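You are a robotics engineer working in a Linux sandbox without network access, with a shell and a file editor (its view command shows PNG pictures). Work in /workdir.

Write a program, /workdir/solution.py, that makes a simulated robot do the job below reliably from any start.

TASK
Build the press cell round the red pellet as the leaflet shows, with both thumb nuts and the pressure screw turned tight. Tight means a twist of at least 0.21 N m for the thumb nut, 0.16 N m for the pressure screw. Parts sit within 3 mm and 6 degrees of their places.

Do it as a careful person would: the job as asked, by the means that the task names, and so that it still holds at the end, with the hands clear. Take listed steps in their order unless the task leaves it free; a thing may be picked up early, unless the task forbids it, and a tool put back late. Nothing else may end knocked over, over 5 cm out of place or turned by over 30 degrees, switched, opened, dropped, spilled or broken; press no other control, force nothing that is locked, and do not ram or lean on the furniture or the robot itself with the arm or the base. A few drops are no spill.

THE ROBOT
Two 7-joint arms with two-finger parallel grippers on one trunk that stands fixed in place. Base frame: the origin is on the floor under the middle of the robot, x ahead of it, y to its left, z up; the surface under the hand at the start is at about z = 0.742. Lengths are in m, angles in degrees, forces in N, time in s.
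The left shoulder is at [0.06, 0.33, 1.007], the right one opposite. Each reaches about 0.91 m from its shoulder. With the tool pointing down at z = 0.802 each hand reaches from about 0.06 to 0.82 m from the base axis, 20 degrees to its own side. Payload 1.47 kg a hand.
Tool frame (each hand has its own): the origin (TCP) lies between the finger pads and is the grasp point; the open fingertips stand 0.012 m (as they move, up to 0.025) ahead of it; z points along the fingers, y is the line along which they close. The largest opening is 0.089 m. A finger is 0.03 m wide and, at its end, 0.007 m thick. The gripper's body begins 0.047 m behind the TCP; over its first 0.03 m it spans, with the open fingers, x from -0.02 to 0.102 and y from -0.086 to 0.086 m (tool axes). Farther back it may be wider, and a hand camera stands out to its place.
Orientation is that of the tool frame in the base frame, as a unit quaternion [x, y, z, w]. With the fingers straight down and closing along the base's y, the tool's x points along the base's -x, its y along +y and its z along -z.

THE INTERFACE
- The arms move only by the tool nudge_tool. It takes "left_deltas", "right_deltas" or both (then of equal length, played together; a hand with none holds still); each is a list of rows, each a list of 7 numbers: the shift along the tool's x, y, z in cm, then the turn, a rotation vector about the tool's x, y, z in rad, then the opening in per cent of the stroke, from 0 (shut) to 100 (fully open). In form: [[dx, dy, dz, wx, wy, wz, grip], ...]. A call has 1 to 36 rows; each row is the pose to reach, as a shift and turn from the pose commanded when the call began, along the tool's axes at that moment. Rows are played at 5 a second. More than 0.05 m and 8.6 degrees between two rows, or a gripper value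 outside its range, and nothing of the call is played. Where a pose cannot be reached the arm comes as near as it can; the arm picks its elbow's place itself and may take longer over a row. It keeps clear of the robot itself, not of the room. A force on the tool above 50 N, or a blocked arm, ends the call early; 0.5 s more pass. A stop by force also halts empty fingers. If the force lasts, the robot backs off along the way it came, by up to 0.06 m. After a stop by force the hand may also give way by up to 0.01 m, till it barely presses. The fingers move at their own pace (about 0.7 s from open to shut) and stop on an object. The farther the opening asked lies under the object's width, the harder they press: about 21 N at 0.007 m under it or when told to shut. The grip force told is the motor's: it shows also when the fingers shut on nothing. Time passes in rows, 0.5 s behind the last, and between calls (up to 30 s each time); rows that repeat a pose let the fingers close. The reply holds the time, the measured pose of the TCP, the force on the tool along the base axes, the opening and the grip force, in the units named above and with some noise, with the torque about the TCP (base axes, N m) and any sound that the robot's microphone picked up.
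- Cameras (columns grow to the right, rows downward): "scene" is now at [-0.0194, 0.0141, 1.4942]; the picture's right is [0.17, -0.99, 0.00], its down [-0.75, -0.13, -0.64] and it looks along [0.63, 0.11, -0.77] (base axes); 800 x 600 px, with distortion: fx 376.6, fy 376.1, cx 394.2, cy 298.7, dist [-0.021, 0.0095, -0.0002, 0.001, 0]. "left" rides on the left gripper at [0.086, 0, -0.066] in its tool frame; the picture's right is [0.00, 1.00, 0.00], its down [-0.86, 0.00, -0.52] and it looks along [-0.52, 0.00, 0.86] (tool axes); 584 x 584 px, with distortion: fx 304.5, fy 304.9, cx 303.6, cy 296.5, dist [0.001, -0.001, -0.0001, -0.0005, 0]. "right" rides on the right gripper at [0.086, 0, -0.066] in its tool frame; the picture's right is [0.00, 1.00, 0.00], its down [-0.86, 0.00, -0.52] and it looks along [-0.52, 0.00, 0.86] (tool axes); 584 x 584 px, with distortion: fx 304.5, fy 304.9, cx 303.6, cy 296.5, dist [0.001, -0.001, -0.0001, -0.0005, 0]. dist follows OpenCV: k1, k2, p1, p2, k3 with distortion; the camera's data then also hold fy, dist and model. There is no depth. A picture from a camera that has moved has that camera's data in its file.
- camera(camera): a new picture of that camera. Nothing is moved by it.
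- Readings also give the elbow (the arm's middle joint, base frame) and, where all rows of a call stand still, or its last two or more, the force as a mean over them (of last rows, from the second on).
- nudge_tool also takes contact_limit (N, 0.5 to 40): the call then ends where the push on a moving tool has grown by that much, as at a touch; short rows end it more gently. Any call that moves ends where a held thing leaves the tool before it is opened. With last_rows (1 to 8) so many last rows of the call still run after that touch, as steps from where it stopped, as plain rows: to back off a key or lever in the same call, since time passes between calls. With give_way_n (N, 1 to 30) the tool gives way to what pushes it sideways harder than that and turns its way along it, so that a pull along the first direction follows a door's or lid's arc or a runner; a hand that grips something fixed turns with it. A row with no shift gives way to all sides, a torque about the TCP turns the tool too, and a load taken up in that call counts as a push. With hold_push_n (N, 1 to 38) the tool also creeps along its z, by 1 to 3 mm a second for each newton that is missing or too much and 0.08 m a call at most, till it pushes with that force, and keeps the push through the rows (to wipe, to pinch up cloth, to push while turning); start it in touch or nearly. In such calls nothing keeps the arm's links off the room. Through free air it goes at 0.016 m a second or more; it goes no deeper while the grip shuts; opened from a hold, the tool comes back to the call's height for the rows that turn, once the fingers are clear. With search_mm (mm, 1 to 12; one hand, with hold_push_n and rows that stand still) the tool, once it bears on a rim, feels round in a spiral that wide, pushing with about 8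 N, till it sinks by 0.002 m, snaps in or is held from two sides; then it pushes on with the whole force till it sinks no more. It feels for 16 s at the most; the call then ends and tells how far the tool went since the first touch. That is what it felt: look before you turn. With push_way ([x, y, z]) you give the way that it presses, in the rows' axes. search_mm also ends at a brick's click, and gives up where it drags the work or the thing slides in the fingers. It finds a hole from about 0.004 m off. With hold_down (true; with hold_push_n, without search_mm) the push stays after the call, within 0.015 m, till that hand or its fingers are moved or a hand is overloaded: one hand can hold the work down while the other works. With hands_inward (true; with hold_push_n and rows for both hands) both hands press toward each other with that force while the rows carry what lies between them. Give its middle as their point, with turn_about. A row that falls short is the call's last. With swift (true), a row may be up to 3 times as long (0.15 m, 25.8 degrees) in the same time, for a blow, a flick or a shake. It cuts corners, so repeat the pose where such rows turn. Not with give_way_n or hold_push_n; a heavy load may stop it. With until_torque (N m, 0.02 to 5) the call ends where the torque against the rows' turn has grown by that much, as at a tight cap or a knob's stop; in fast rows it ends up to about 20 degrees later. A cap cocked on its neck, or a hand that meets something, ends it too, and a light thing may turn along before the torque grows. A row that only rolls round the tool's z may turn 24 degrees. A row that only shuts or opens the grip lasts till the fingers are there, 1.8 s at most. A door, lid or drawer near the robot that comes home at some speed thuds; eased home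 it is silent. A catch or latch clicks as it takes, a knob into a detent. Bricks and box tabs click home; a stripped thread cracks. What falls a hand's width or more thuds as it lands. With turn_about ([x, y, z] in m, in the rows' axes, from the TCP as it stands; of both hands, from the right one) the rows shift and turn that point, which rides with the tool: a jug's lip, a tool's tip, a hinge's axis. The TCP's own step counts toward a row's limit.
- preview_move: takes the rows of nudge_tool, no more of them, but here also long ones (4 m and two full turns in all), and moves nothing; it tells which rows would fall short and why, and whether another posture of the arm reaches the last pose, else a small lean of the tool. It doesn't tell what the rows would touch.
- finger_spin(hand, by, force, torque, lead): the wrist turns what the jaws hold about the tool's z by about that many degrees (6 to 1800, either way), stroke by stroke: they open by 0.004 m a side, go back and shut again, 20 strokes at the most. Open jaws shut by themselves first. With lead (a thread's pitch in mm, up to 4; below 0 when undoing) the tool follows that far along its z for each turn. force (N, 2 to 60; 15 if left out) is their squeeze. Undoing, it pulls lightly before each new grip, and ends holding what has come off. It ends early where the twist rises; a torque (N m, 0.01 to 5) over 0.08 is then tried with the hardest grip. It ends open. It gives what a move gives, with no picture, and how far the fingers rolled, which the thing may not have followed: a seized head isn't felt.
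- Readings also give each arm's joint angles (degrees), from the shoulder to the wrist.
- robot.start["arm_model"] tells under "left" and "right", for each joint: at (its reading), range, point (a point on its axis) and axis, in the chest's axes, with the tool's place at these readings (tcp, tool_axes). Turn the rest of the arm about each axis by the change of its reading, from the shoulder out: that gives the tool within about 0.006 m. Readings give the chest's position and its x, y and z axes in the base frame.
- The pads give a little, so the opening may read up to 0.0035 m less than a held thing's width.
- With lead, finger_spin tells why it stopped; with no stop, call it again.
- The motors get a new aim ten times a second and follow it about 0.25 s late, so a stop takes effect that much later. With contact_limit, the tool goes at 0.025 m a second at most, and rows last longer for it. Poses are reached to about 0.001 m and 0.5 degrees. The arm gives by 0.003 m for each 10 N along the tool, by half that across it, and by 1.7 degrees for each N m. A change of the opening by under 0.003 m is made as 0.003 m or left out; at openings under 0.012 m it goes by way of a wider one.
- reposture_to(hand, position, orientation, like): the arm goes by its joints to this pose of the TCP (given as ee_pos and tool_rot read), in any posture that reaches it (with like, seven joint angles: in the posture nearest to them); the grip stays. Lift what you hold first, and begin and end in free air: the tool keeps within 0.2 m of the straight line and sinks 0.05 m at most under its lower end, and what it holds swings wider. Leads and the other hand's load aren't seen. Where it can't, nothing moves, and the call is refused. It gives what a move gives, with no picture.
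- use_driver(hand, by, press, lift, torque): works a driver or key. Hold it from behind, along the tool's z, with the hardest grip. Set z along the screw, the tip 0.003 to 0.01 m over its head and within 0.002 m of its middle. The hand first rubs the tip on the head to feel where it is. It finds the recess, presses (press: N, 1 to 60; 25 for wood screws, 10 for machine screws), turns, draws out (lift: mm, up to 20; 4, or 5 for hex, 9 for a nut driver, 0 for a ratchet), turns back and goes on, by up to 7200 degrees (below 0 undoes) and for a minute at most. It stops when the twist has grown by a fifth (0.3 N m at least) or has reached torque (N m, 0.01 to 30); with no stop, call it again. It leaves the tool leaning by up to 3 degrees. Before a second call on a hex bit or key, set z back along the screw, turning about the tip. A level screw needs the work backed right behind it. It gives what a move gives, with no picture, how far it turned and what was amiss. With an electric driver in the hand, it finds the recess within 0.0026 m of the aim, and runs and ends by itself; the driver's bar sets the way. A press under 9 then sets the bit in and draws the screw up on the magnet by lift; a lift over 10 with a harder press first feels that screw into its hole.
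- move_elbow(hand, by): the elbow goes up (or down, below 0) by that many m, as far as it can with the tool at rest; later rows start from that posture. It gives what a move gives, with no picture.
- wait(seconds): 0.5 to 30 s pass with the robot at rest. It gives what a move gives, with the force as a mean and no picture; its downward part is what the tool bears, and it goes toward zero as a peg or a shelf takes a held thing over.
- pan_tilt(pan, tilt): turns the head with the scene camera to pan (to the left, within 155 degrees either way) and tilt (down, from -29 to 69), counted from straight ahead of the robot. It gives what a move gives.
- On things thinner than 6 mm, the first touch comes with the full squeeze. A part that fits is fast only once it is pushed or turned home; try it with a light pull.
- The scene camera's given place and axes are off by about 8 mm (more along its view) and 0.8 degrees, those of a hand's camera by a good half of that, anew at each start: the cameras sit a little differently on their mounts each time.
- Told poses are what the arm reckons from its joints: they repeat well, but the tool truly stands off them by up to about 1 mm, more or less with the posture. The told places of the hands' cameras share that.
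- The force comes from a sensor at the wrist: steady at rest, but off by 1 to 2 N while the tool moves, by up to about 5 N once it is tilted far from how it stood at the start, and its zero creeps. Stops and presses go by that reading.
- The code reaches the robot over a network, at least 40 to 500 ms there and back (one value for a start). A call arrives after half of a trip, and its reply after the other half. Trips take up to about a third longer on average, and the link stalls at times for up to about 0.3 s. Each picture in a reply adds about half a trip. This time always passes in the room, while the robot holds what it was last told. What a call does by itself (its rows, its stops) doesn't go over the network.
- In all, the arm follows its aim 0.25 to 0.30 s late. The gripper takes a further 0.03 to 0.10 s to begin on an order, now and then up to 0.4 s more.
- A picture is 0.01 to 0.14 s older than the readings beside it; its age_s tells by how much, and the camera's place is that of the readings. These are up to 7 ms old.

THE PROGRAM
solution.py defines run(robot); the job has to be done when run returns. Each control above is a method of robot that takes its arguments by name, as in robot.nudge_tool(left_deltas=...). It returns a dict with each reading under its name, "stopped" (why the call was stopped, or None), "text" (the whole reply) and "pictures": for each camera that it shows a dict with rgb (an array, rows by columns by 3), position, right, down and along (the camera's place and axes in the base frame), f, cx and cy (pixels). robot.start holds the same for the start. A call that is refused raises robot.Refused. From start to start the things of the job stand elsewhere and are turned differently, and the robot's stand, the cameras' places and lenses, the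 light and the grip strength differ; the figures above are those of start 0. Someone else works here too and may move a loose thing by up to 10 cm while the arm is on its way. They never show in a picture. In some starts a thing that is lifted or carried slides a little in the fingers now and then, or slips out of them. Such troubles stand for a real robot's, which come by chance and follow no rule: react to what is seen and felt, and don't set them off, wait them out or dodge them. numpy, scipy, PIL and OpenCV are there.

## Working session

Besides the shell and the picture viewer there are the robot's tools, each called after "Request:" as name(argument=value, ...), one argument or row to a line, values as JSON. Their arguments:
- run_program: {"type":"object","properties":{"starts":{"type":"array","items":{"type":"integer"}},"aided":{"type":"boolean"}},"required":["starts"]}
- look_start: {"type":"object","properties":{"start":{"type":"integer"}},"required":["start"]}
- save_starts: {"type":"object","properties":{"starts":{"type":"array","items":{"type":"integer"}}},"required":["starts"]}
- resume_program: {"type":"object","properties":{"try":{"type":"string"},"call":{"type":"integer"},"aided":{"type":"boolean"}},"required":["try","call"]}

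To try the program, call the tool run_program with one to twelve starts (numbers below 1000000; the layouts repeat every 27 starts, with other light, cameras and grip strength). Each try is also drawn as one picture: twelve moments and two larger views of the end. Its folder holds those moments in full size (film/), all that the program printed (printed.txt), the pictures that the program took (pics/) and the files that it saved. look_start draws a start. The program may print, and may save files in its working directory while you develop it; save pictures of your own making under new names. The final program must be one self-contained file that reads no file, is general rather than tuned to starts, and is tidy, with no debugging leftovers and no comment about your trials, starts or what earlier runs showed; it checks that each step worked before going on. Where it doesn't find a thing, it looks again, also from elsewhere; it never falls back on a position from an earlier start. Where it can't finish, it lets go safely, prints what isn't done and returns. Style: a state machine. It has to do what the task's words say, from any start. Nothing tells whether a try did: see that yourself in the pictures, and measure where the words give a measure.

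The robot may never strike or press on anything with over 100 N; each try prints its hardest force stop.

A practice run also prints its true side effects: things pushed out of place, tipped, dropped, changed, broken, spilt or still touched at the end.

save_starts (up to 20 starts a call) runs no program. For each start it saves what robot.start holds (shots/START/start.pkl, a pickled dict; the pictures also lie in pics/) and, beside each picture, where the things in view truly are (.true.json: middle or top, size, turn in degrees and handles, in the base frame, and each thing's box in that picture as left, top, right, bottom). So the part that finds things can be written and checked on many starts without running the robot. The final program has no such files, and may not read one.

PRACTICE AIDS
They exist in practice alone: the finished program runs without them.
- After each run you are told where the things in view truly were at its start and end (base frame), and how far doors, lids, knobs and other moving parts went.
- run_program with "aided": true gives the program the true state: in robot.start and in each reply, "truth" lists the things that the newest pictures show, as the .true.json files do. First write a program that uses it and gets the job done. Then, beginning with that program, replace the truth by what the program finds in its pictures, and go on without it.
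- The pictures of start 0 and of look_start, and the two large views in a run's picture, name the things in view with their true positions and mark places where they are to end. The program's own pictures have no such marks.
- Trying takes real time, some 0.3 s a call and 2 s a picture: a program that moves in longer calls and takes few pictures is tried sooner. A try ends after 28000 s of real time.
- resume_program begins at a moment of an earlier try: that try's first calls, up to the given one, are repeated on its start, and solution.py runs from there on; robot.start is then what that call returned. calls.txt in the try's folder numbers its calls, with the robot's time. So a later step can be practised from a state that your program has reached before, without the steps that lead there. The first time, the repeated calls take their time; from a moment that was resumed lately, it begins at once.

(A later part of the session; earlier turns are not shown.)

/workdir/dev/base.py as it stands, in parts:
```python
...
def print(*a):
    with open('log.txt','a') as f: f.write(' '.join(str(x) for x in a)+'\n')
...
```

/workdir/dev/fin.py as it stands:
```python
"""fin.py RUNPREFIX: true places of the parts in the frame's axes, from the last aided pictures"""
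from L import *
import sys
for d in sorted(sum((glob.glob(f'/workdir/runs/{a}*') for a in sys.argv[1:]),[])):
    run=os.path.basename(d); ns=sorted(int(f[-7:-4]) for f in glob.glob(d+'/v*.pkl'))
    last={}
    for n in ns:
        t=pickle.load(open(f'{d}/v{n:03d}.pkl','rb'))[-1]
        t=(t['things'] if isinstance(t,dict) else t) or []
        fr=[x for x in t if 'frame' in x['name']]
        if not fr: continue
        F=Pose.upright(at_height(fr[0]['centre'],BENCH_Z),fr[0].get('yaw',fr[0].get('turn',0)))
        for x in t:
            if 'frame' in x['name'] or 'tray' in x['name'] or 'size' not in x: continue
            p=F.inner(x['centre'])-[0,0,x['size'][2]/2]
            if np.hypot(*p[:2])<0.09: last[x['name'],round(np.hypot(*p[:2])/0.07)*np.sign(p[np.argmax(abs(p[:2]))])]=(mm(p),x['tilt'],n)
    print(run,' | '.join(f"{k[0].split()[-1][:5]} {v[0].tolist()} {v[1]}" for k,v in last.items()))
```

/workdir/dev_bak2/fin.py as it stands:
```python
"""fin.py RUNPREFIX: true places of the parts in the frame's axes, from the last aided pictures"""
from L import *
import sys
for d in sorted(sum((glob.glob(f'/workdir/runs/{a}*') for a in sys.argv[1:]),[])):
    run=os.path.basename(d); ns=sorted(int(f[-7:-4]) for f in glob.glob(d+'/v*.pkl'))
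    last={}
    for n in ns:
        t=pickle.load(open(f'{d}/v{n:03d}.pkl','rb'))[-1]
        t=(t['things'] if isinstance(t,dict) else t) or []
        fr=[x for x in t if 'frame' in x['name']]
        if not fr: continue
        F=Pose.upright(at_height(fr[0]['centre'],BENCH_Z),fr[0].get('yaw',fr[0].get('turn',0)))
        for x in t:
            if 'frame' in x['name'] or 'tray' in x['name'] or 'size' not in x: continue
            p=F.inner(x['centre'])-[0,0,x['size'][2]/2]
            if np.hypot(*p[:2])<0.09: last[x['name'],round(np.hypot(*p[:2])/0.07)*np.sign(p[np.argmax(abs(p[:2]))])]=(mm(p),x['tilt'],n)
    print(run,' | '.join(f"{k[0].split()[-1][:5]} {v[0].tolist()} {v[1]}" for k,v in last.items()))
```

Request:
run_program(
  starts=[4,5,6,7,8,9],
  aided=true,
)

```text
start 4: the program ran to its end; ended at 1424 s after 552 calls; force stops 0; side effects: none; picture: runs/020_start4/film.png
truly, at the start (base frame, m): press cell frame middle [0.632, 0.1, 0.809], turned -174.0 degrees; white insulator middle [0.623, 0.369, 0.753], turned -90.0 degrees; steel anvil middle [0.685, 0.431, 0.759], turned -90.0 degrees; beige sleeve middle [0.624, 0.307, 0.763], turned -90.0 degrees; blue jacket middle [0.747, 0.431, 0.758], turned -90.0 degrees; red pellet middle [0.685, 0.369, 0.751], turned -90.0 degrees; brass plunger middle [0.748, 0.307, 0.761], turned -90.0 degrees; black insulator middle [0.623, 0.431, 0.753], turned -90.0 degrees; blue bridge middle [0.75, -0.111, 0.755], turned -91.0 degrees; thick washer middle [0.689, -0.048, 0.755], turned -91.0 degrees; thick washer middle [0.688, -0.11, 0.755], turned -91.0 degrees; thumb nut middle [0.631, -0.047, 0.753], turned 89.0 degrees; thumb nut middle [0.63, -0.109, 0.753], turned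 89.0 degrees; pressure screw middle [0.688, -0.172, 0.771], turned 89.0 degrees
truly, at the end (base frame, m): press cell frame middle [0.491, 0.047, 0.809], turned -149.0 degrees; white insulator middle [0.491, 0.047, 0.761], turned -106.0 degrees; beige sleeve middle [0.491, 0.047, 0.792], turned -104.0 degrees; blue jacket middle [0.491, 0.047, 0.791], turned -114.0 degrees; black insulator middle [0.491, 0.047, 0.832], turned -134.0 degrees; blue bridge middle [0.491, 0.046, 0.857], turned -149.0 degrees; thick washer middle [0.552, 0.083, 0.862], turned -135.0 degrees; thumb nut middle [0.431, 0.011, 0.871], turned 99.0 degrees; thumb nut middle [0.551, 0.083, 0.871], turned 87.0 degrees; pressure screw middle [0.491, 0.046, 0.865], turned 117.0 degrees; blue lab t-shirt middle [0.536, -0.671, 0.781], its own corners (two of the hem, then the upper outer ends) [[0.672, -0.715, 0.742], [0.535, -0.689, 0.741], [0.622, -0.594, 0.743], [0.605, -0.75, 0.741]], the middle of its top edge [0.396, -0.662, 0.749], 13% lying open; grey piston tray middle [0.685, 0.369, 0.75], turned -90.0 degrees; towel middle [0.625, 0.682, 0.759], its own corners [[0.586, 0.61, 0.743], [0.549, 0.705, 0.743], [0.596, 0.828, 0.743], [0.759, 0.651, 0.743]], 34% lying open

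start 5: the program ran to its end; ended at 1240 s after 515 calls; force stops 0; side effects: none; picture: runs/020_start5/film.png
truly, at the start (base frame, m): press cell frame middle [0.648, 0.108, 0.809], turned 66.0 degrees; white insulator middle [0.566, 0.349, 0.753], turned -91.0 degrees; steel anvil middle [0.629, 0.41, 0.759], turned -91.0 degrees; beige sleeve middle [0.564, 0.287, 0.763], turned -91.0 degrees; blue jacket middle [0.691, 0.409, 0.758], turned -91.0 degrees; red pellet middle [0.628, 0.348, 0.751], turned -91.0 degrees; brass plunger middle [0.688, 0.285, 0.761], turned -91.0 degrees; black insulator middle [0.567, 0.411, 0.753], turned -91.0 degrees; blue bridge middle [0.702, -0.13, 0.755], turned -91.0 degrees; thick washer middle [0.641, -0.067, 0.755], turned -91.0 degrees; thick washer middle [0.64, -0.129, 0.755], turned -91.0 degrees; thumb nut middle [0.584, -0.065, 0.753], turned 89.0 degrees; thumb nut middle [0.582, -0.127, 0.753], turned 89.0 degrees; pressure screw middle [0.638, -0.191, 0.771], turned 89.0 degrees; grey piston tray middle [0.628, 0.348, 0.75], turned -91.0 degrees; white clamp tray middle [0.642, -0.129, 0.753], turned -91.0 degrees
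truly, at the end (base frame, m): press cell frame middle [0.489, 0.046, 0.809], turned 34.0 degrees; white insulator middle [0.489, 0.046, 0.761], turned -103.0 degrees; beige sleeve middle [0.489, 0.047, 0.792], turned -101.0 degrees; blue jacket middle [0.489, 0.047, 0.791], turned -109.0 degrees; black insulator middle [0.489, 0.046, 0.832], turned -134.0 degrees; blue bridge middle [0.489, 0.046, 0.857], turned -146.0 degrees; thick washer middle [0.547, 0.085, 0.862], turned 38.0 degrees; thumb nut middle [0.547, 0.085, 0.871], turned 90.0 degrees; thumb nut middle [0.431, 0.007, 0.871], turned 99.0 degrees; pressure screw middle [0.489, 0.046, 0.865], turned 120.0 degrees; grey piston tray middle [0.627, 0.348, 0.75], turned -91.0 degrees; blue lab t-shirt middle [0.486, -0.671, 0.781], its own corners (two of the hem, then the upper outer ends) [[0.622, -0.715, 0.742], [0.485, -0.689, 0.741], [0.572, -0.594, 0.743], [0.555, -0.75, 0.741]], the middle of its top edge [0.346, -0.662, 0.749], 13% lying open; towel middle [0.575, 0.682, 0.759], its own corners [[0.536, 0.61, 0.743], [0.499, 0.705, 0.743], [0.546, 0.828, 0.743], [0.709, 0.651, 0.743]], 34% lying open; white clamp tray middle [0.642, -0.129, 0.753], turned -91.0 degrees

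start 6: the program ran to its end; ended at 1167 s after 495 calls; force stops 0; side effects: none; picture: runs/020_start6/film.png
truly, at the start (base frame, m): press cell frame middle [0.64, -0.038, 0.809], turned 72.0 degrees; white insulator middle [0.64, 0.201, 0.753], turned -92.0 degrees; steel anvil middle [0.704, 0.261, 0.759], turned -92.0 degrees; beige sleeve middle [0.638, 0.139, 0.763], turned -92.0 degrees; blue jacket middle [0.766, 0.259, 0.758], turned -92.0 degrees; red pellet middle [0.702, 0.199, 0.751], turned -92.0 degrees; brass plunger middle [0.762, 0.135, 0.761], turned -92.0 degrees; black insulator middle [0.642, 0.263, 0.753], turned -92.0 degrees; blue bridge middle [0.755, -0.266, 0.755], turned -84.0 degrees; thick washer middle [0.687, -0.211, 0.755], turned -84.0 degrees; thick washer middle [0.694, -0.272, 0.755], turned -84.0 degrees; thumb nut middle [0.629, -0.217, 0.753], turned 96.0 degrees; thumb nut middle [0.636, -0.279, 0.753], turned 96.0 degrees; pressure screw middle [0.7, -0.334, 0.771], turned 96.0 degrees; towel middle [0.625, 0.532, 0.759], its own corners [[0.586, 0.46, 0.743], [0.549, 0.555, 0.743], [0.596, 0.678, 0.743], [0.759, 0.501, 0.743]], 34% lying open; white clamp tray middle [0.696, -0.272, 0.753], turned -84.0 degrees
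truly, at the end (base frame, m): press cell frame middle [0.493, -0.025, 0.809], turned -17.0 degrees; white insulator middle [0.492, -0.025, 0.761], turned -152.0 degrees; beige sleeve middle [0.492, -0.024, 0.792], turned -138.0 degrees; blue jacket middle [0.492, -0.024, 0.791], turned -152.0 degrees; black insulator middle [0.493, -0.025, 0.832], turned -148.0 degrees; blue bridge middle [0.493, -0.025, 0.857], turned -17.0 degrees; thick washer middle [0.426, -0.005, 0.862], turned -113.0 degrees; thumb nut middle [0.56, -0.046, 0.871], turned 94.0 degrees; thumb nut middle [0.426, -0.005, 0.871], turned 113.0 degrees; pressure screw middle [0.493, -0.025, 0.865], turned 137.0 degrees; towel middle [0.625, 0.532, 0.759], its own corners [[0.586, 0.46, 0.743], [0.549, 0.555, 0.743], [0.596, 0.678, 0.743], [0.759, 0.501, 0.743]], 34% lying open; white clamp tray middle [0.696, -0.272, 0.753], turned -84.0 degrees; grey piston tray middle [0.702, 0.199, 0.75], turned -92.0 degrees

start 7: the program ran to its end; ended at 1192 s after 509 calls; force stops 0; side effects: none; picture: runs/020_start7/film.png
truly, at the start (base frame, m): press cell frame middle [0.632, 0.046, 0.809], turned -31.0 degrees; white insulator middle [0.583, 0.255, 0.753], turned -90.0 degrees; steel anvil middle [0.645, 0.317, 0.759], turned -90.0 degrees; beige sleeve middle [0.583, 0.193, 0.763], turned -90.0 degrees; blue jacket middle [0.707, 0.317, 0.758], turned -90.0 degrees; red pellet middle [0.645, 0.255, 0.751], turned -90.0 degrees; brass plunger middle [0.707, 0.193, 0.761], turned -90.0 degrees; black insulator middle [0.583, 0.317, 0.753], turned -90.0 degrees; blue bridge middle [0.703, -0.243, 0.755], turned -98.0 degrees; thick washer middle [0.651, -0.173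, 0.755], turned -98.0 degrees; thick washer middle [0.642, -0.234, 0.755], turned -98.0 degrees; thumb nut middle [0.593, -0.165, 0.753], turned 82.0 degrees; thumb nut middle [0.585, -0.226, 0.753], turned 82.0 degrees; pressure screw middle [0.633, -0.296, 0.771], turned 82.0 degrees; grey piston tray middle [0.645, 0.255, 0.75], turned -90.0 degrees
truly, at the end (base frame, m): press cell frame middle [0.495, 0.028, 0.809], turned 17.0 degrees; white insulator middle [0.495, 0.028, 0.761], turned -117.0 degrees; beige sleeve middle [0.496, 0.028, 0.792], turned -112.0 degrees; blue jacket middle [0.495, 0.028, 0.791], turned -118.0 degrees; black insulator middle [0.495, 0.029, 0.832], turned -114.0 degrees; blue bridge middle [0.495, 0.027, 0.857], turned -163.0 degrees; thumb nut middle [0.561, 0.049, 0.871], turned 94.0 degrees; thumb nut middle [0.428, 0.007, 0.871], turned 97.0 degrees; pressure screw middle [0.495, 0.027, 0.865], turned 118.0 degrees; towel middle [0.575, 0.582, 0.759], its own corners [[0.536, 0.509, 0.743], [0.499, 0.605, 0.743], [0.546, 0.728, 0.743], [0.709, 0.551, 0.743]], 34% lying open; grey piston tray middle [0.645, 0.255, 0.75], turned -90.0 degrees; white clamp tray middle [0.644, -0.235, 0.753], turned -98.0 degrees; blue lab t-shirt middle [0.485, -0.771, 0.781], its own corners (two of the hem, then the upper outer ends) [[0.621, -0.815, 0.742], [0.485, -0.789, 0.741], [0.571, -0.694, 0.743], [0.555, -0.85, 0.741]], the middle of its top edge [0.345, -0.762, 0.749], 13% lying open

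start 8: the program ran to its end; ended at 1173 s after 518 calls; force stops 0; side effects: none; picture: runs/020_start8/film.png
truly, at the start (base frame, m): press cell frame middle [0.656, 0.091, 0.809], turned 72.0 degrees; white insulator middle [0.624, 0.317, 0.753], turned -92.0 degrees; steel anvil middle [0.688, 0.377, 0.759], turned -92.0 degrees; beige sleeve middle [0.623, 0.255, 0.763], turned -92.0 degrees; blue jacket middle [0.75, 0.375, 0.758], turned -92.0 degrees; red pellet middle [0.686, 0.315, 0.751], turned -92.0 degrees; brass plunger middle [0.747, 0.251, 0.761], turned -92.0 degrees; black insulator middle [0.626, 0.379, 0.753], turned -92.0 degrees; blue bridge middle [0.754, -0.164, 0.755], turned -91.0 degrees; thick washer middle [0.693, -0.101, 0.755], turned -91.0 degrees; thick washer middle [0.692, -0.163, 0.755], turned -91.0 degrees; thumb nut middle [0.635, -0.1, 0.753], turned 89.0 degrees; thumb nut middle [0.634, -0.162, 0.753], turned 89.0 degrees; pressure screw middle [0.691, -0.225, 0.771], turned 89.0 degrees; grey piston tray middle [0.686, 0.315, 0.75], turned -92.0 degrees; white clamp tray middle [0.694, -0.163, 0.753], turned -91.0 degrees
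truly, at the end (base frame, m): press cell frame middle [0.495, 0.041, 0.809], turned 26.0 degrees; white insulator middle [0.495, 0.041, 0.761], turned -112.0 degrees; beige sleeve middle [0.496, 0.041, 0.792], turned -108.0 degrees; blue jacket middle [0.496, 0.041, 0.791], turned -113.0 degrees; black insulator middle [0.496, 0.042, 0.832], turned -131.0 degrees; blue bridge middle [0.495, 0.041, 0.857], turned -154.0 degrees; thumb nut middle [0.558, 0.071, 0.871], turned 88.0 degrees; thumb nut middle [0.432, 0.01, 0.871], turned 100.0 degrees; pressure screw middle [0.495, 0.041, 0.865], turned 122.0 degrees; towel middle [0.625, 0.632, 0.759], its own corners [[0.586, 0.559, 0.743], [0.549, 0.655, 0.743], [0.596, 0.778, 0.743], [0.759, 0.601, 0.743]], 34% lying open; grey piston tray middle [0.686, 0.315, 0.75], turned -92.0 degrees; blue lab t-shirt middle [0.535, -0.721, 0.781], its own corners (two of the hem, then the upper outer ends) [[0.671, -0.765, 0.742], [0.535, -0.739, 0.741], [0.621, -0.644, 0.743], [0.605, -0.8, 0.741]], the middle of its top edge [0.395, -0.712, 0.749], 13% lying open; white clamp tray middle [0.694, -0.163, 0.753], turned -91.0 degrees

start 9: the program ran to its end; ended at 1289 s after 533 calls; force stops 0; side effects: none; picture: runs/020_start9/film.png
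truly, at the start (base frame, m): press cell frame middle [0.595, 0.039, 0.809], turned 161.0 degrees; white insulator middle [0.569, 0.299, 0.753], turned -88.0 degrees; steel anvil middle [0.629, 0.363, 0.759], turned -88.0 degrees; beige sleeve middle [0.57, 0.237, 0.763], turned -88.0 degrees; blue jacket middle [0.691, 0.364, 0.758], turned -88.0 degrees; red pellet middle [0.63, 0.301, 0.751], turned -88.0 degrees; brass plunger middle [0.694, 0.24, 0.761], turned -88.0 degrees; black insulator middle [0.567, 0.361, 0.753], turned -88.0 degrees; blue bridge middle [0.701, -0.181, 0.755], turned -96.0 degrees; thick washer middle [0.645, -0.113, 0.755], turned -96.0 degrees; thick washer middle [0.639, -0.175, 0.755], turned -96.0 degrees; thumb nut middle [0.587, -0.107, 0.753], turned 84.0 degrees; thumb nut middle [0.581, -0.169, 0.753], turned 84.0 degrees; pressure screw middle [0.633, -0.236, 0.771], turned 84.0 degrees; white clamp tray middle [0.641, -0.175, 0.753], turned -96.0 degrees; grey piston tray middle [0.63, 0.301, 0.75], turned -88.0 degrees
truly, at the end (base frame, m): press cell frame middle [0.495, 0.019, 0.809], turned -168.0 degrees; white insulator middle [0.496, 0.019, 0.761], turned -123.0 degrees; beige sleeve middle [0.496, 0.019, 0.792], turned -114.0 degrees; blue jacket middle [0.496, 0.019, 0.791], turned -126.0 degrees; black insulator middle [0.496, 0.018, 0.832], turned -128.0 degrees; blue bridge middle [0.496, 0.019, 0.857], turned 13.0 degrees; thick washer middle [0.564, 0.034, 0.862], turned -142.0 degrees; thumb nut middle [0.427, 0.004, 0.871], turned 75.0 degrees; thumb nut middle [0.564, 0.034, 0.871], turned 92.0 degrees; pressure screw middle [0.496, 0.019, 0.865], turned 122.0 degrees; grey piston tray middle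 [0.63, 0.301, 0.75], turned -88.0 degrees; towel middle [0.575, 0.632, 0.759], its own corners [[0.536, 0.559, 0.743], [0.499, 0.655, 0.743], [0.546, 0.778, 0.743], [0.709, 0.601, 0.743]], 34% lying open; blue lab t-shirt middle [0.485, -0.721, 0.781], its own corners (two of the hem, then the upper outer ends) [[0.621, -0.765, 0.742], [0.485, -0.739, 0.741], [0.571, -0.644, 0.743], [0.555, -0.8, 0.741]], the middle of its top edge [0.345, -0.712, 0.749], 13% lying open; white clamp tray middle [0.641, -0.175, 0.753], turned -96.0 degrees
```

```bash
cd /workdir && cat runs/020_*/printed.txt; python3 dev/summ.py 020; cd dev; python3 fin.py 020 | cut -c1-420; grep -h SEATED ../runs/020_*/log.txt | grep -v pellet | sed -E 's/.*SEATED (.*) \[[0-9]+, [0-9]+\].*miss \[(.*)\] score ([-0-9.]+).*/\1|\2|\3/' | python3 -c "
import sys,numpy as np,collections
d=collections.defaultdict(list)
for l in sys.stdin:
    n,m,s=l.split('|'); d[n].append([float(x) for x in m.split()]+[float(s)])
for n,v in d.items():
    v=np.array(v); print(n,len(v),'xy max %.1f'%np.hypot(v[:,0],v[:,1]).max(),'z %.1f..%.1f'%(v[:,2].min(),v[:,2].max()),'score min %.2f'%v[:,3].min())
"; grep -h 'pellet share' ../runs/020_*/log.txt | tr '\n' ' '
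```

```text
== 020_start4 grip 21.8 twist [(12, 0.27), (32, 0.29), (4, 0.29)]
  h: insul 12.1 | anvil 20.8 | sleev 32.9 | jacke 36.7 | pelle 62.6 | plung 57.4 | insul 82.5 | bridg 106.3 | washe 117.7,132.1,118.0 | nut 131.9,129.0,129.1 | screw 103.7
   END 552 calls 119 pics t 1423.6 cpu 19
== 020_start5 grip 27.8 twist [(14, 0.39), (19, 0.33), (6, 0.3)]
  h: insul 11.7 | anvil 21.1 | sleev 32.6 | jacke 37.1 | pelle 61.8 | plung 57.6 | insul 82.4 | bridg 105.6 | washe 117.9,117.7 | nut 129.2,132.3,129.3 | screw 103.3
   END 515 calls 118 pics t 1239.8 cpu 19
== 020_start6 grip 24.9 twist [(8, 0.35), (9, 0.32), (4, 0.28)]
  h: insul 11.8 | anvil 20.7 | sleev 32.7 | jacke 36.4 | pelle 63.7 | plung 57.9 | insul 82.2 | bridg 106.4 | washe 117.9,117.9 | nut 129.1,129.2 | screw 103.5
   END 495 calls 118 pics t 1166.5 cpu 19
== 020_start7 grip 27.6 twist [(11, 0.3), (14, 0.33), (5, 0.31)]
  h: insul 11.8 | anvil 20.4 | sleev 32.5 | jacke 36.6 | pelle 62.4 | plung 57.7 | insul 82.2 | bridg 105.8 | washe 117.7,117.8 | nut 129.3,129.2 | screw 102.8
  rep thumb nut {'FIND_PART': 3, 'GRASP': 3, 'LIFT': 3, 'CARRY': 3}
     HOLD black insulator 65 was [-0.3 -0.  29.2] moved [ 0.  -0.   4.2] lean -0.2->-0.2 score 0.86 true (([-0.4,  0.2, 32.7]), 0)
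   | stopped in row 1 (right hand): the held thing left the tool; the commanded pose is now the measured one
   LOST thumb nut c419 t801
     HOLD pressure screw 118 was [-0.4 -0.  60.1] moved [ 0.1 -0.   2.4] lean -0.3->-0.3 score 0.53 true (([ 0.1, -0.3, 61.3]), 0)
   END 509 calls 120 pics t 1191.7 cpu 19
== 020_start8 grip 27.9 twist [(12, 0.36), (18, 0.27), (5, 0.29)]
  h: insul 11.8 | anvil 20.6 | sleev 32.6 | jacke 36.7 | pelle 62.4 | plung 57.6 | insul 82.3 | bridg 106.6 | washe 117.7,117.4 | nut 132.7,129.4,129.1 | screw 103.8
   END 518 calls 118 pics t 1173.0 cpu 19
== 020_start9 grip 27.7 twist [(12, 0.32), (10, 0.28), (6, 0.27)]
  h: insul 11.8 | anvil 21.1 | sleev 46.2,32.6 | jacke 36.9 | pelle 63.1 | plung 57.3 | insul 82.4 | bridg 105.7 | washe 118.1,118.3 | nut 4x 131.3..129.0 | screw 103.2
  rep red pellet {'FIND_PART': 2, 'GRASP': 2}
   END 533 calls 123 pics t 1289.0 cpu 20
020_start4 insul [0.0, 0.0, 12.0] 0 | anvil [0.0, 0.0, 20.5] 0 | sleev [0.0, 0.0, 33.0] 0 | jacke [0.0, 0.0, 37.0] 0 | pelle [0.0, 0.0, 48.0] 0 | plung [0.0, 0.0, 57.5] 0 | insul [0.0, 0.0, 83.0] 0 | bridg [0.5, 0.9, 106.0] 0 | washe [70.0, -0.0, 118.0] 0 | washe [-70.8, 0.6, 118.0] 0 | nut [70.0, -0.0, 121.5] 0 | nut [-70.0, 0.0, 121.5] 0 | screw [0.5, 0.9, 98.0] 0
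020_start5 insul [0.0, 0.0, 12.0] 0 | anvil [0.6, 0.8, 20.5] 0 | sleev [0.6, 0.8, 33.0] 0 | jacke [0.6, 0.8, 37.0] 0 | pelle [0.6, 0.8, 48.0] 0 | plung [1.4, 0.3, 57.5] 0 | insul [0.0, 0.0, 83.0] 0 | bridg [0.0, 0.0, 106.0] 0 | washe [-69.1, -0.5, 118.0] 0 | washe [69.9, -0.1, 118.0] 0 | nut [-69.9, 0.1, 121.5] 0 | nut [69.9, -0.1, 121.5] 0 | screw [0.0, 0.0, 98.0] 0
020_start6 insul [-1.0, -0.3, 12.0] 0 | anvil [-1.2, 0.7, 20.5] 0 | sleev [-1.2, 0.7, 33.0] 0 | jacke [-1.2, 0.7, 37.0] 0 | pelle [0.0, 0.0, 48.0] 0 | plung [-0.3, 1.0, 57.5] 1 | insul [0.0, 0.0, 83.0] 1 | bridg [0.0, 0.0, 106.0] 0 | washe [-69.9, -0.5, 118.0] 0 | washe [69.0, 0.2, 118.0] 0 | nut [-69.9, -0.5, 121.5] 0 | nut [70.2, -0.5, 121.5] 0 | screw [0.0, 0.0, 98.0] 0
020_start7 insul [0.0, 0.0, 12.0] 0 | anvil [0.0, 0.0, 20.5] 0 | sleev [1.0, -0.3, 33.0] 0 | jacke [0.0, 0.0, 37.0] 0 | pelle [1.0, -0.3, 48.0] 0 | plung [0.0, 0.0, 57.5] 0 | insul [0.3, 1.0, 83.0] 0 | bridg [-0.3, -1.0, 106.0] 0 | washe [69.0, -0.2, 118.0] 0 | washe [-69.5, -1.7, 118.0] 0 | nut [69.3, 0.8, 121.5] 0 | nut [-70.2, -0.5, 121.5] 0 | screw [-0.3, -1.0, 98.0] 0
020_start8 insul [0.0, 0.0, 12.0] 0 | anvil [0.0, 0.0, 20.5] 0 | sleev [0.9, -0.4, 33.0] 0 | jacke [0.9, -0.4, 37.0] 0 | pelle [0.0, 0.0, 48.0] 0 | plung [0.9, -0.4, 57.5] 0 | insul [1.3, 0.5, 83.0] 0 | bridg [0.0, 0.0, 106.0] 0 | washe [-70.2, -0.2, 118.0] 0 | washe [70.2, 0.2, 118.0] 0 | nut [-70.2, -0.2, 121.5] 0 | nut [69.8, -0.7, 121.5] 0 | screw [0.0, 0.0, 98.0] 0
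020_start9 insul [-1.0, 0.2, 12.0] 0 | anvil [-1.0, 0.2, 20.5] 0 | sleev [-1.0, 0.2, 33.0] 0 | jacke [-1.0, 0.2, 37.0] 0 | pelle [-1.0, 0.2, 48.0] 0 | plung [-0.8, 1.2, 57.5] 0 | insul [-0.8, 1.2, 83.0] 0 | bridg [-1.0, 0.2, 106.0] 0 | washe [-70.6, -0.3, 118.0] 0 | washe [69.6, 0.5, 118.0] 0 | nut [-70.6, -0.3, 121.5] 0 | nut [69.6, 0.5, 121.5] 0 | screw [-1.0, 0.2, 98.0] 0
white insulator 6 xy max 0.7 z -1.2..0.6 score min 0.84
steel anvil 6 xy max 1.3 z -0.2..0.9 score min 0.52
beige sleeve 6 xy max 0.9 z -0.4..0.5 score min 0.73
blue jacket 6 xy max 0.8 z -0.4..0.1 score min 0.82
brass plunger 6 xy max 1.5 z -0.7..0.1 score min 0.58
black insulator 6 xy max 1.1 z -1.2..0.1 score min 0.82
blue bridge 6 xy max 0.9 z -1.4..-0.7 score min 0.79
washer 12 xy max 1.0 z -1.0..0.1 score min 0.61
thumb nut 12 xy max 1.0 z -1.1..-0.1 score min 0.55
pressure screw 6 xy max 0.8 z -1.7..-0.5 score min 0.60
  SEATED red pellet share 0.83   SEATED red pellet share 0.77   SEATED red pellet share 0.85   SEATED red pellet share 0.73   SEATED red pellet share 0.85   SEATED red pellet share 0.83 
```

```bash
cd /workdir && awk '/^GRASP thumb nut/{n++} n==2||n==3' runs/020_start7/log.txt | sed -E 's/ j .*\]//; s/yaw([-0-9.]+) \[[^]]*\]/y\1/' | cut -c1-190 | sed -n '14,42p'; echo; awk '/^FIND_PART red pellet/{p=1} /^LIFT red/{p=0} p' runs/020_start9/log.txt | sed -E 's/ j .*\]//; s/yaw([-0-9.]+) \[[^]]*\]/y\1/' | cut -c1-170 | grep -v SPOT; awk '/^FIND_PART red pellet/{p=1} /^LIFT red/{p=0} p' runs/020_start9/log.txt | grep 'SPOT red'
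```

```text
  held [ 0.4 -0.  29.9] [0.  0.1 0. ]
CARRY thumb nut c418 t800
    c419 t801 r 5  [ 584.8 -225.7  811.6] y-79.0 F [0.7, -0.4, 0.1] Mz 0.0 w 0.0 22.7 j  stopped in row 1 (right hand): the held thing left the tool
      | stopped in row 1 (right hand): the held thing left the tool; the commanded pose is now the measured one
LOST thumb nut c419 t801
    c420 t802 r 5  [ 584.6 -225.9  935.1] y-79.0 F [0.7, -0.4, -0.1] Mz 0.01 w 0.0 22.9 j  
    c421 t804 r 3  [ 584.8 -225.8  935. ] y-79.0 F [0.9, -0.3, -0.1] Mz 0.01 w 88.8 0.1 j  
    c422 t808 r wait {'seconds': 3} [ 584.8 -225.8  935. ] y-79.0 F [0.9, -0.3, -0.1] Mz 0.01 w 88.8 0.1 
FIND_PART thumb nut c422 t808
    c423 t810 r 6  [ 584.9 -226.   934.6] y-48.7 F [0.5, -0.2, 0.4] Mz 0.01 w 88.8 0.0 j  
    pic 105 (c424)
  SPOT pressure screw [[633, -295]]
  SPOT thumb nut [[580, -227]]
GRASP thumb nut c424 t810
    c425 t814 r 16  [ 579.  -226.5  860.2] y-139.1 F [1.1, -0.6, 0.5] Mz 0.01 w 88.8 0.0 
    pic 106 (c426)
    c427 t817 r 11  [ 579.7 -227.1  859.8] y-78.7 F [0.6, -0.4, -0.1] Mz 0.01 w 88.8 0.0 
    pic 107 (c428)
  FIT thumb nut [106, 107] [ 579.4 -227.5  745. ] yaw0.0 tilt0.0 d [-0.2 -0.2 -0.7] [0. 0. 0.] score 0.83 share 1.00
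  FIT thumb nut [106, 107] [ 579.6 -227.2  745.7] yaw0.0 tilt0.0 d [0.1 0.3 0. ] [0. 0. 0.] score 0.83 share 1.00
    c429 t818 r 3  [ 579.8 -227.3  793.3] y-78.7 F [1.3, -0.7, 0.3] Mz 0.01 w 38.9 0.1 j  
    c430 t821 r 11 {'contact_limit': 3.0} [ 579.6 -227.2  775.7] y-78.8 F [0.9, -0.3, 0.0] Mz 0.02 w 38.9 0.1 
    c431 t822 r 1  [ 579.6 -227.3  775.7] y-78.8 F [0.9, -0.3, 0.0] Mz 0.02 w 38.9 0.1 j  
    c432 t824 r 3  [ 579.7 -227.3  775.7] y-78.8 F [0.9, -0.4, 0.1] Mz 0.02 w 27.1 28.0 j  
LIFT thumb nut c432 t824
    c433 t825 r 4  [ 579.2 -227.   805.9] y-78.8 F [0.5, -0.1, -0.5] Mz 0.01 w 27.1 27.9 j  
  held [ 0.1 -0.  30. ] [ 0. -0.  0.]
CARRY thumb nut c433 t825
    c434 t827 r 5  [ 578.7 -227.1  934.7] y-78.8 F [0.6, -0.5, -0.6] Mz 0.0 w 27.1 28.0 j  

FIND_PART red pellet c181 t315
    c182 t317 l 3  [495.7  19.  934.9] y54.5 F [0.0, -0.3, -0.3] Mz 0.01 w 88.9 0.1 j  
    c183 t320 l 14  [633.3 300.3 934.5] y56.8 F [0.1, -0.1, 0.3] Mz 0.01 w 88.9 0.1 
    c184 t321 l 1  [630.6 300.5 934.7] y56.8 F [0.1, -0.3, 0.2] Mz 0.01 w 88.9 0.0 j  
    pic 47 (c185)
GRASP red pellet c185 t321
    c186 t324 l 6  [631.1 300.7 860.1] y27.3 F [0.1, 0.0, 0.1] Mz 0.01 w 88.9 0.1 j  
    pic 48 (c187)
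    c188 t327 l 11  [630.6 299.9 860.2] y87.0 F [-0.2, -0.6, -0.3] Mz 0.01 w 88.9 0.0 
    pic 49 (c189)
  FIT red pellet [48, 49] [630.7 300.6 745.6] yaw0.0 tilt0.0 d [-0.1  0.3 -0.1] [0. 0. 0.] score 0.85 share 1.00
  FIT red pellet [48, 49] [630.6 300.6 745.7] yaw0.0 tilt0.0 d [-0. -0.  0.] [0. 0. 0.] score 0.85 share 1.00
    c190 t329 l 3  [630.1 300.5 787.1] y86.9 F [-0.1, 0.0, -0.2] Mz 0.01 w 24.8 0.1 j  
    c191 t330 l 2  [631.3 300.8 787.1] y86.9 F [0.2, 0.0, -0.3] Mz 0.0 w 24.8 0.0 j  
    c192 t332 l 2  [631.2 300.8 787.2] y86.9 F [-0.1, -0.2, -0.2] Mz 0.01 w 24.8 0.1 j  
    c193 t334 l 8 {'contact_limit': 3.0} [630.5 300.8 774.5] y86.9 F [0.0, -0.1, -0.3] Mz 0.01 w 24.8 0.1 j  
    c194 t335 l 1  [630.8 300.8 774.9] y86.9 F [-0.2, -0.1, -0.2] Mz 0.0 w 24.8 0.0 j  
    c195 t336 l 3  [630.7 300.8 774.8] y86.9 F [0.0, -0.1, -0.2] Mz 0.0 w 0.0 22.8 j  
    c196 t338 l 3  [630.7 300.8 774.8] y86.9 F [0.1, -0.1, -0.3] Mz 0.01 w 24.8 0.0 j  
    c197 t340 l 4  [630.9 300.8 859.9] y87.0 F [0.0, -0.1, -0.3] Mz 0.0 w 24.8 0.0 j  
FIND_PART red pellet c197 t340
    c198 t342 l 6  [630.3 299.5 934.6] y57.3 F [-0.1, -0.1, -0.4] Mz 0.01 w 88.9 0.1 j  
    pic 50 (c199)
GRASP red pellet c199 t342
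    c200 t345 l 9  [637.  370.1 934.8] y100.0 F [-0.1, 0.1, 0.0] Mz 0.01 w 88.9 0.1 
    c201 t346 l 3  [637.6 369.9 860.7] y100.0 F [-0.1, -0.2, 0.0] Mz 0.01 w 88.9 0.0 j  
    pic 51 (c202)
    c203 t350 l 11  [636.9 369.7 859.3] y159.7 F [-0.2, 0.2, -0.2] Mz 0.01 w 88.9 0.0 
    pic 52 (c204)
  FIT red pellet [51, 52] [637.1 370.  745.6] yaw0.0 tilt0.0 d [-0.1  0.2 -0.1] [0. 0. 0.] score 0.82 share 1.00
  FIT red pellet [51, 52] [637.1 369.9 745.7] yaw0.0 tilt0.0 d [ 0. -0.  0.] [0. 0. 0.] score 0.82 share 1.00
    c205 t352 l 3  [637.  369.7 787.6] y160.1 F [-0.1, 0.0, 0.2] Mz 0.01 w 24.5 0.2 j  
    c206 t354 l 8 {'contact_limit': 3.0} [636.9 369.9 774.6] y160.1 F [0.2, -0.2, -0.3] Mz 0.01 w 24.5 0.1 j  
    c207 t355 l 1  [638.  369.8 774.8] y159.5 F [0.3, -0.1, -0.1] Mz 0.02 w 24.5 0.0 j  
    c208 t356 l 2  [636.4 369.8 774.8] y160.1 F [0.1, 0.0, -0.2] Mz 0.01 w 24.5 0.0 j  
    c209 t358 l 2  [637.2 369.7 774.7] y160.1 F [-0.1, -0.2, 0.0] Mz 0.01 w 24.5 0.2 j  
    c210 t359 l 3  [637.2 369.7 774.7] y160.1 F [0.2, -0.1, -0.1] Mz 0.01 w 12.9 27.7 j  
  SPOT red pellet [[631, 300]]
  SPOT red pellet [[637, 370]]
```

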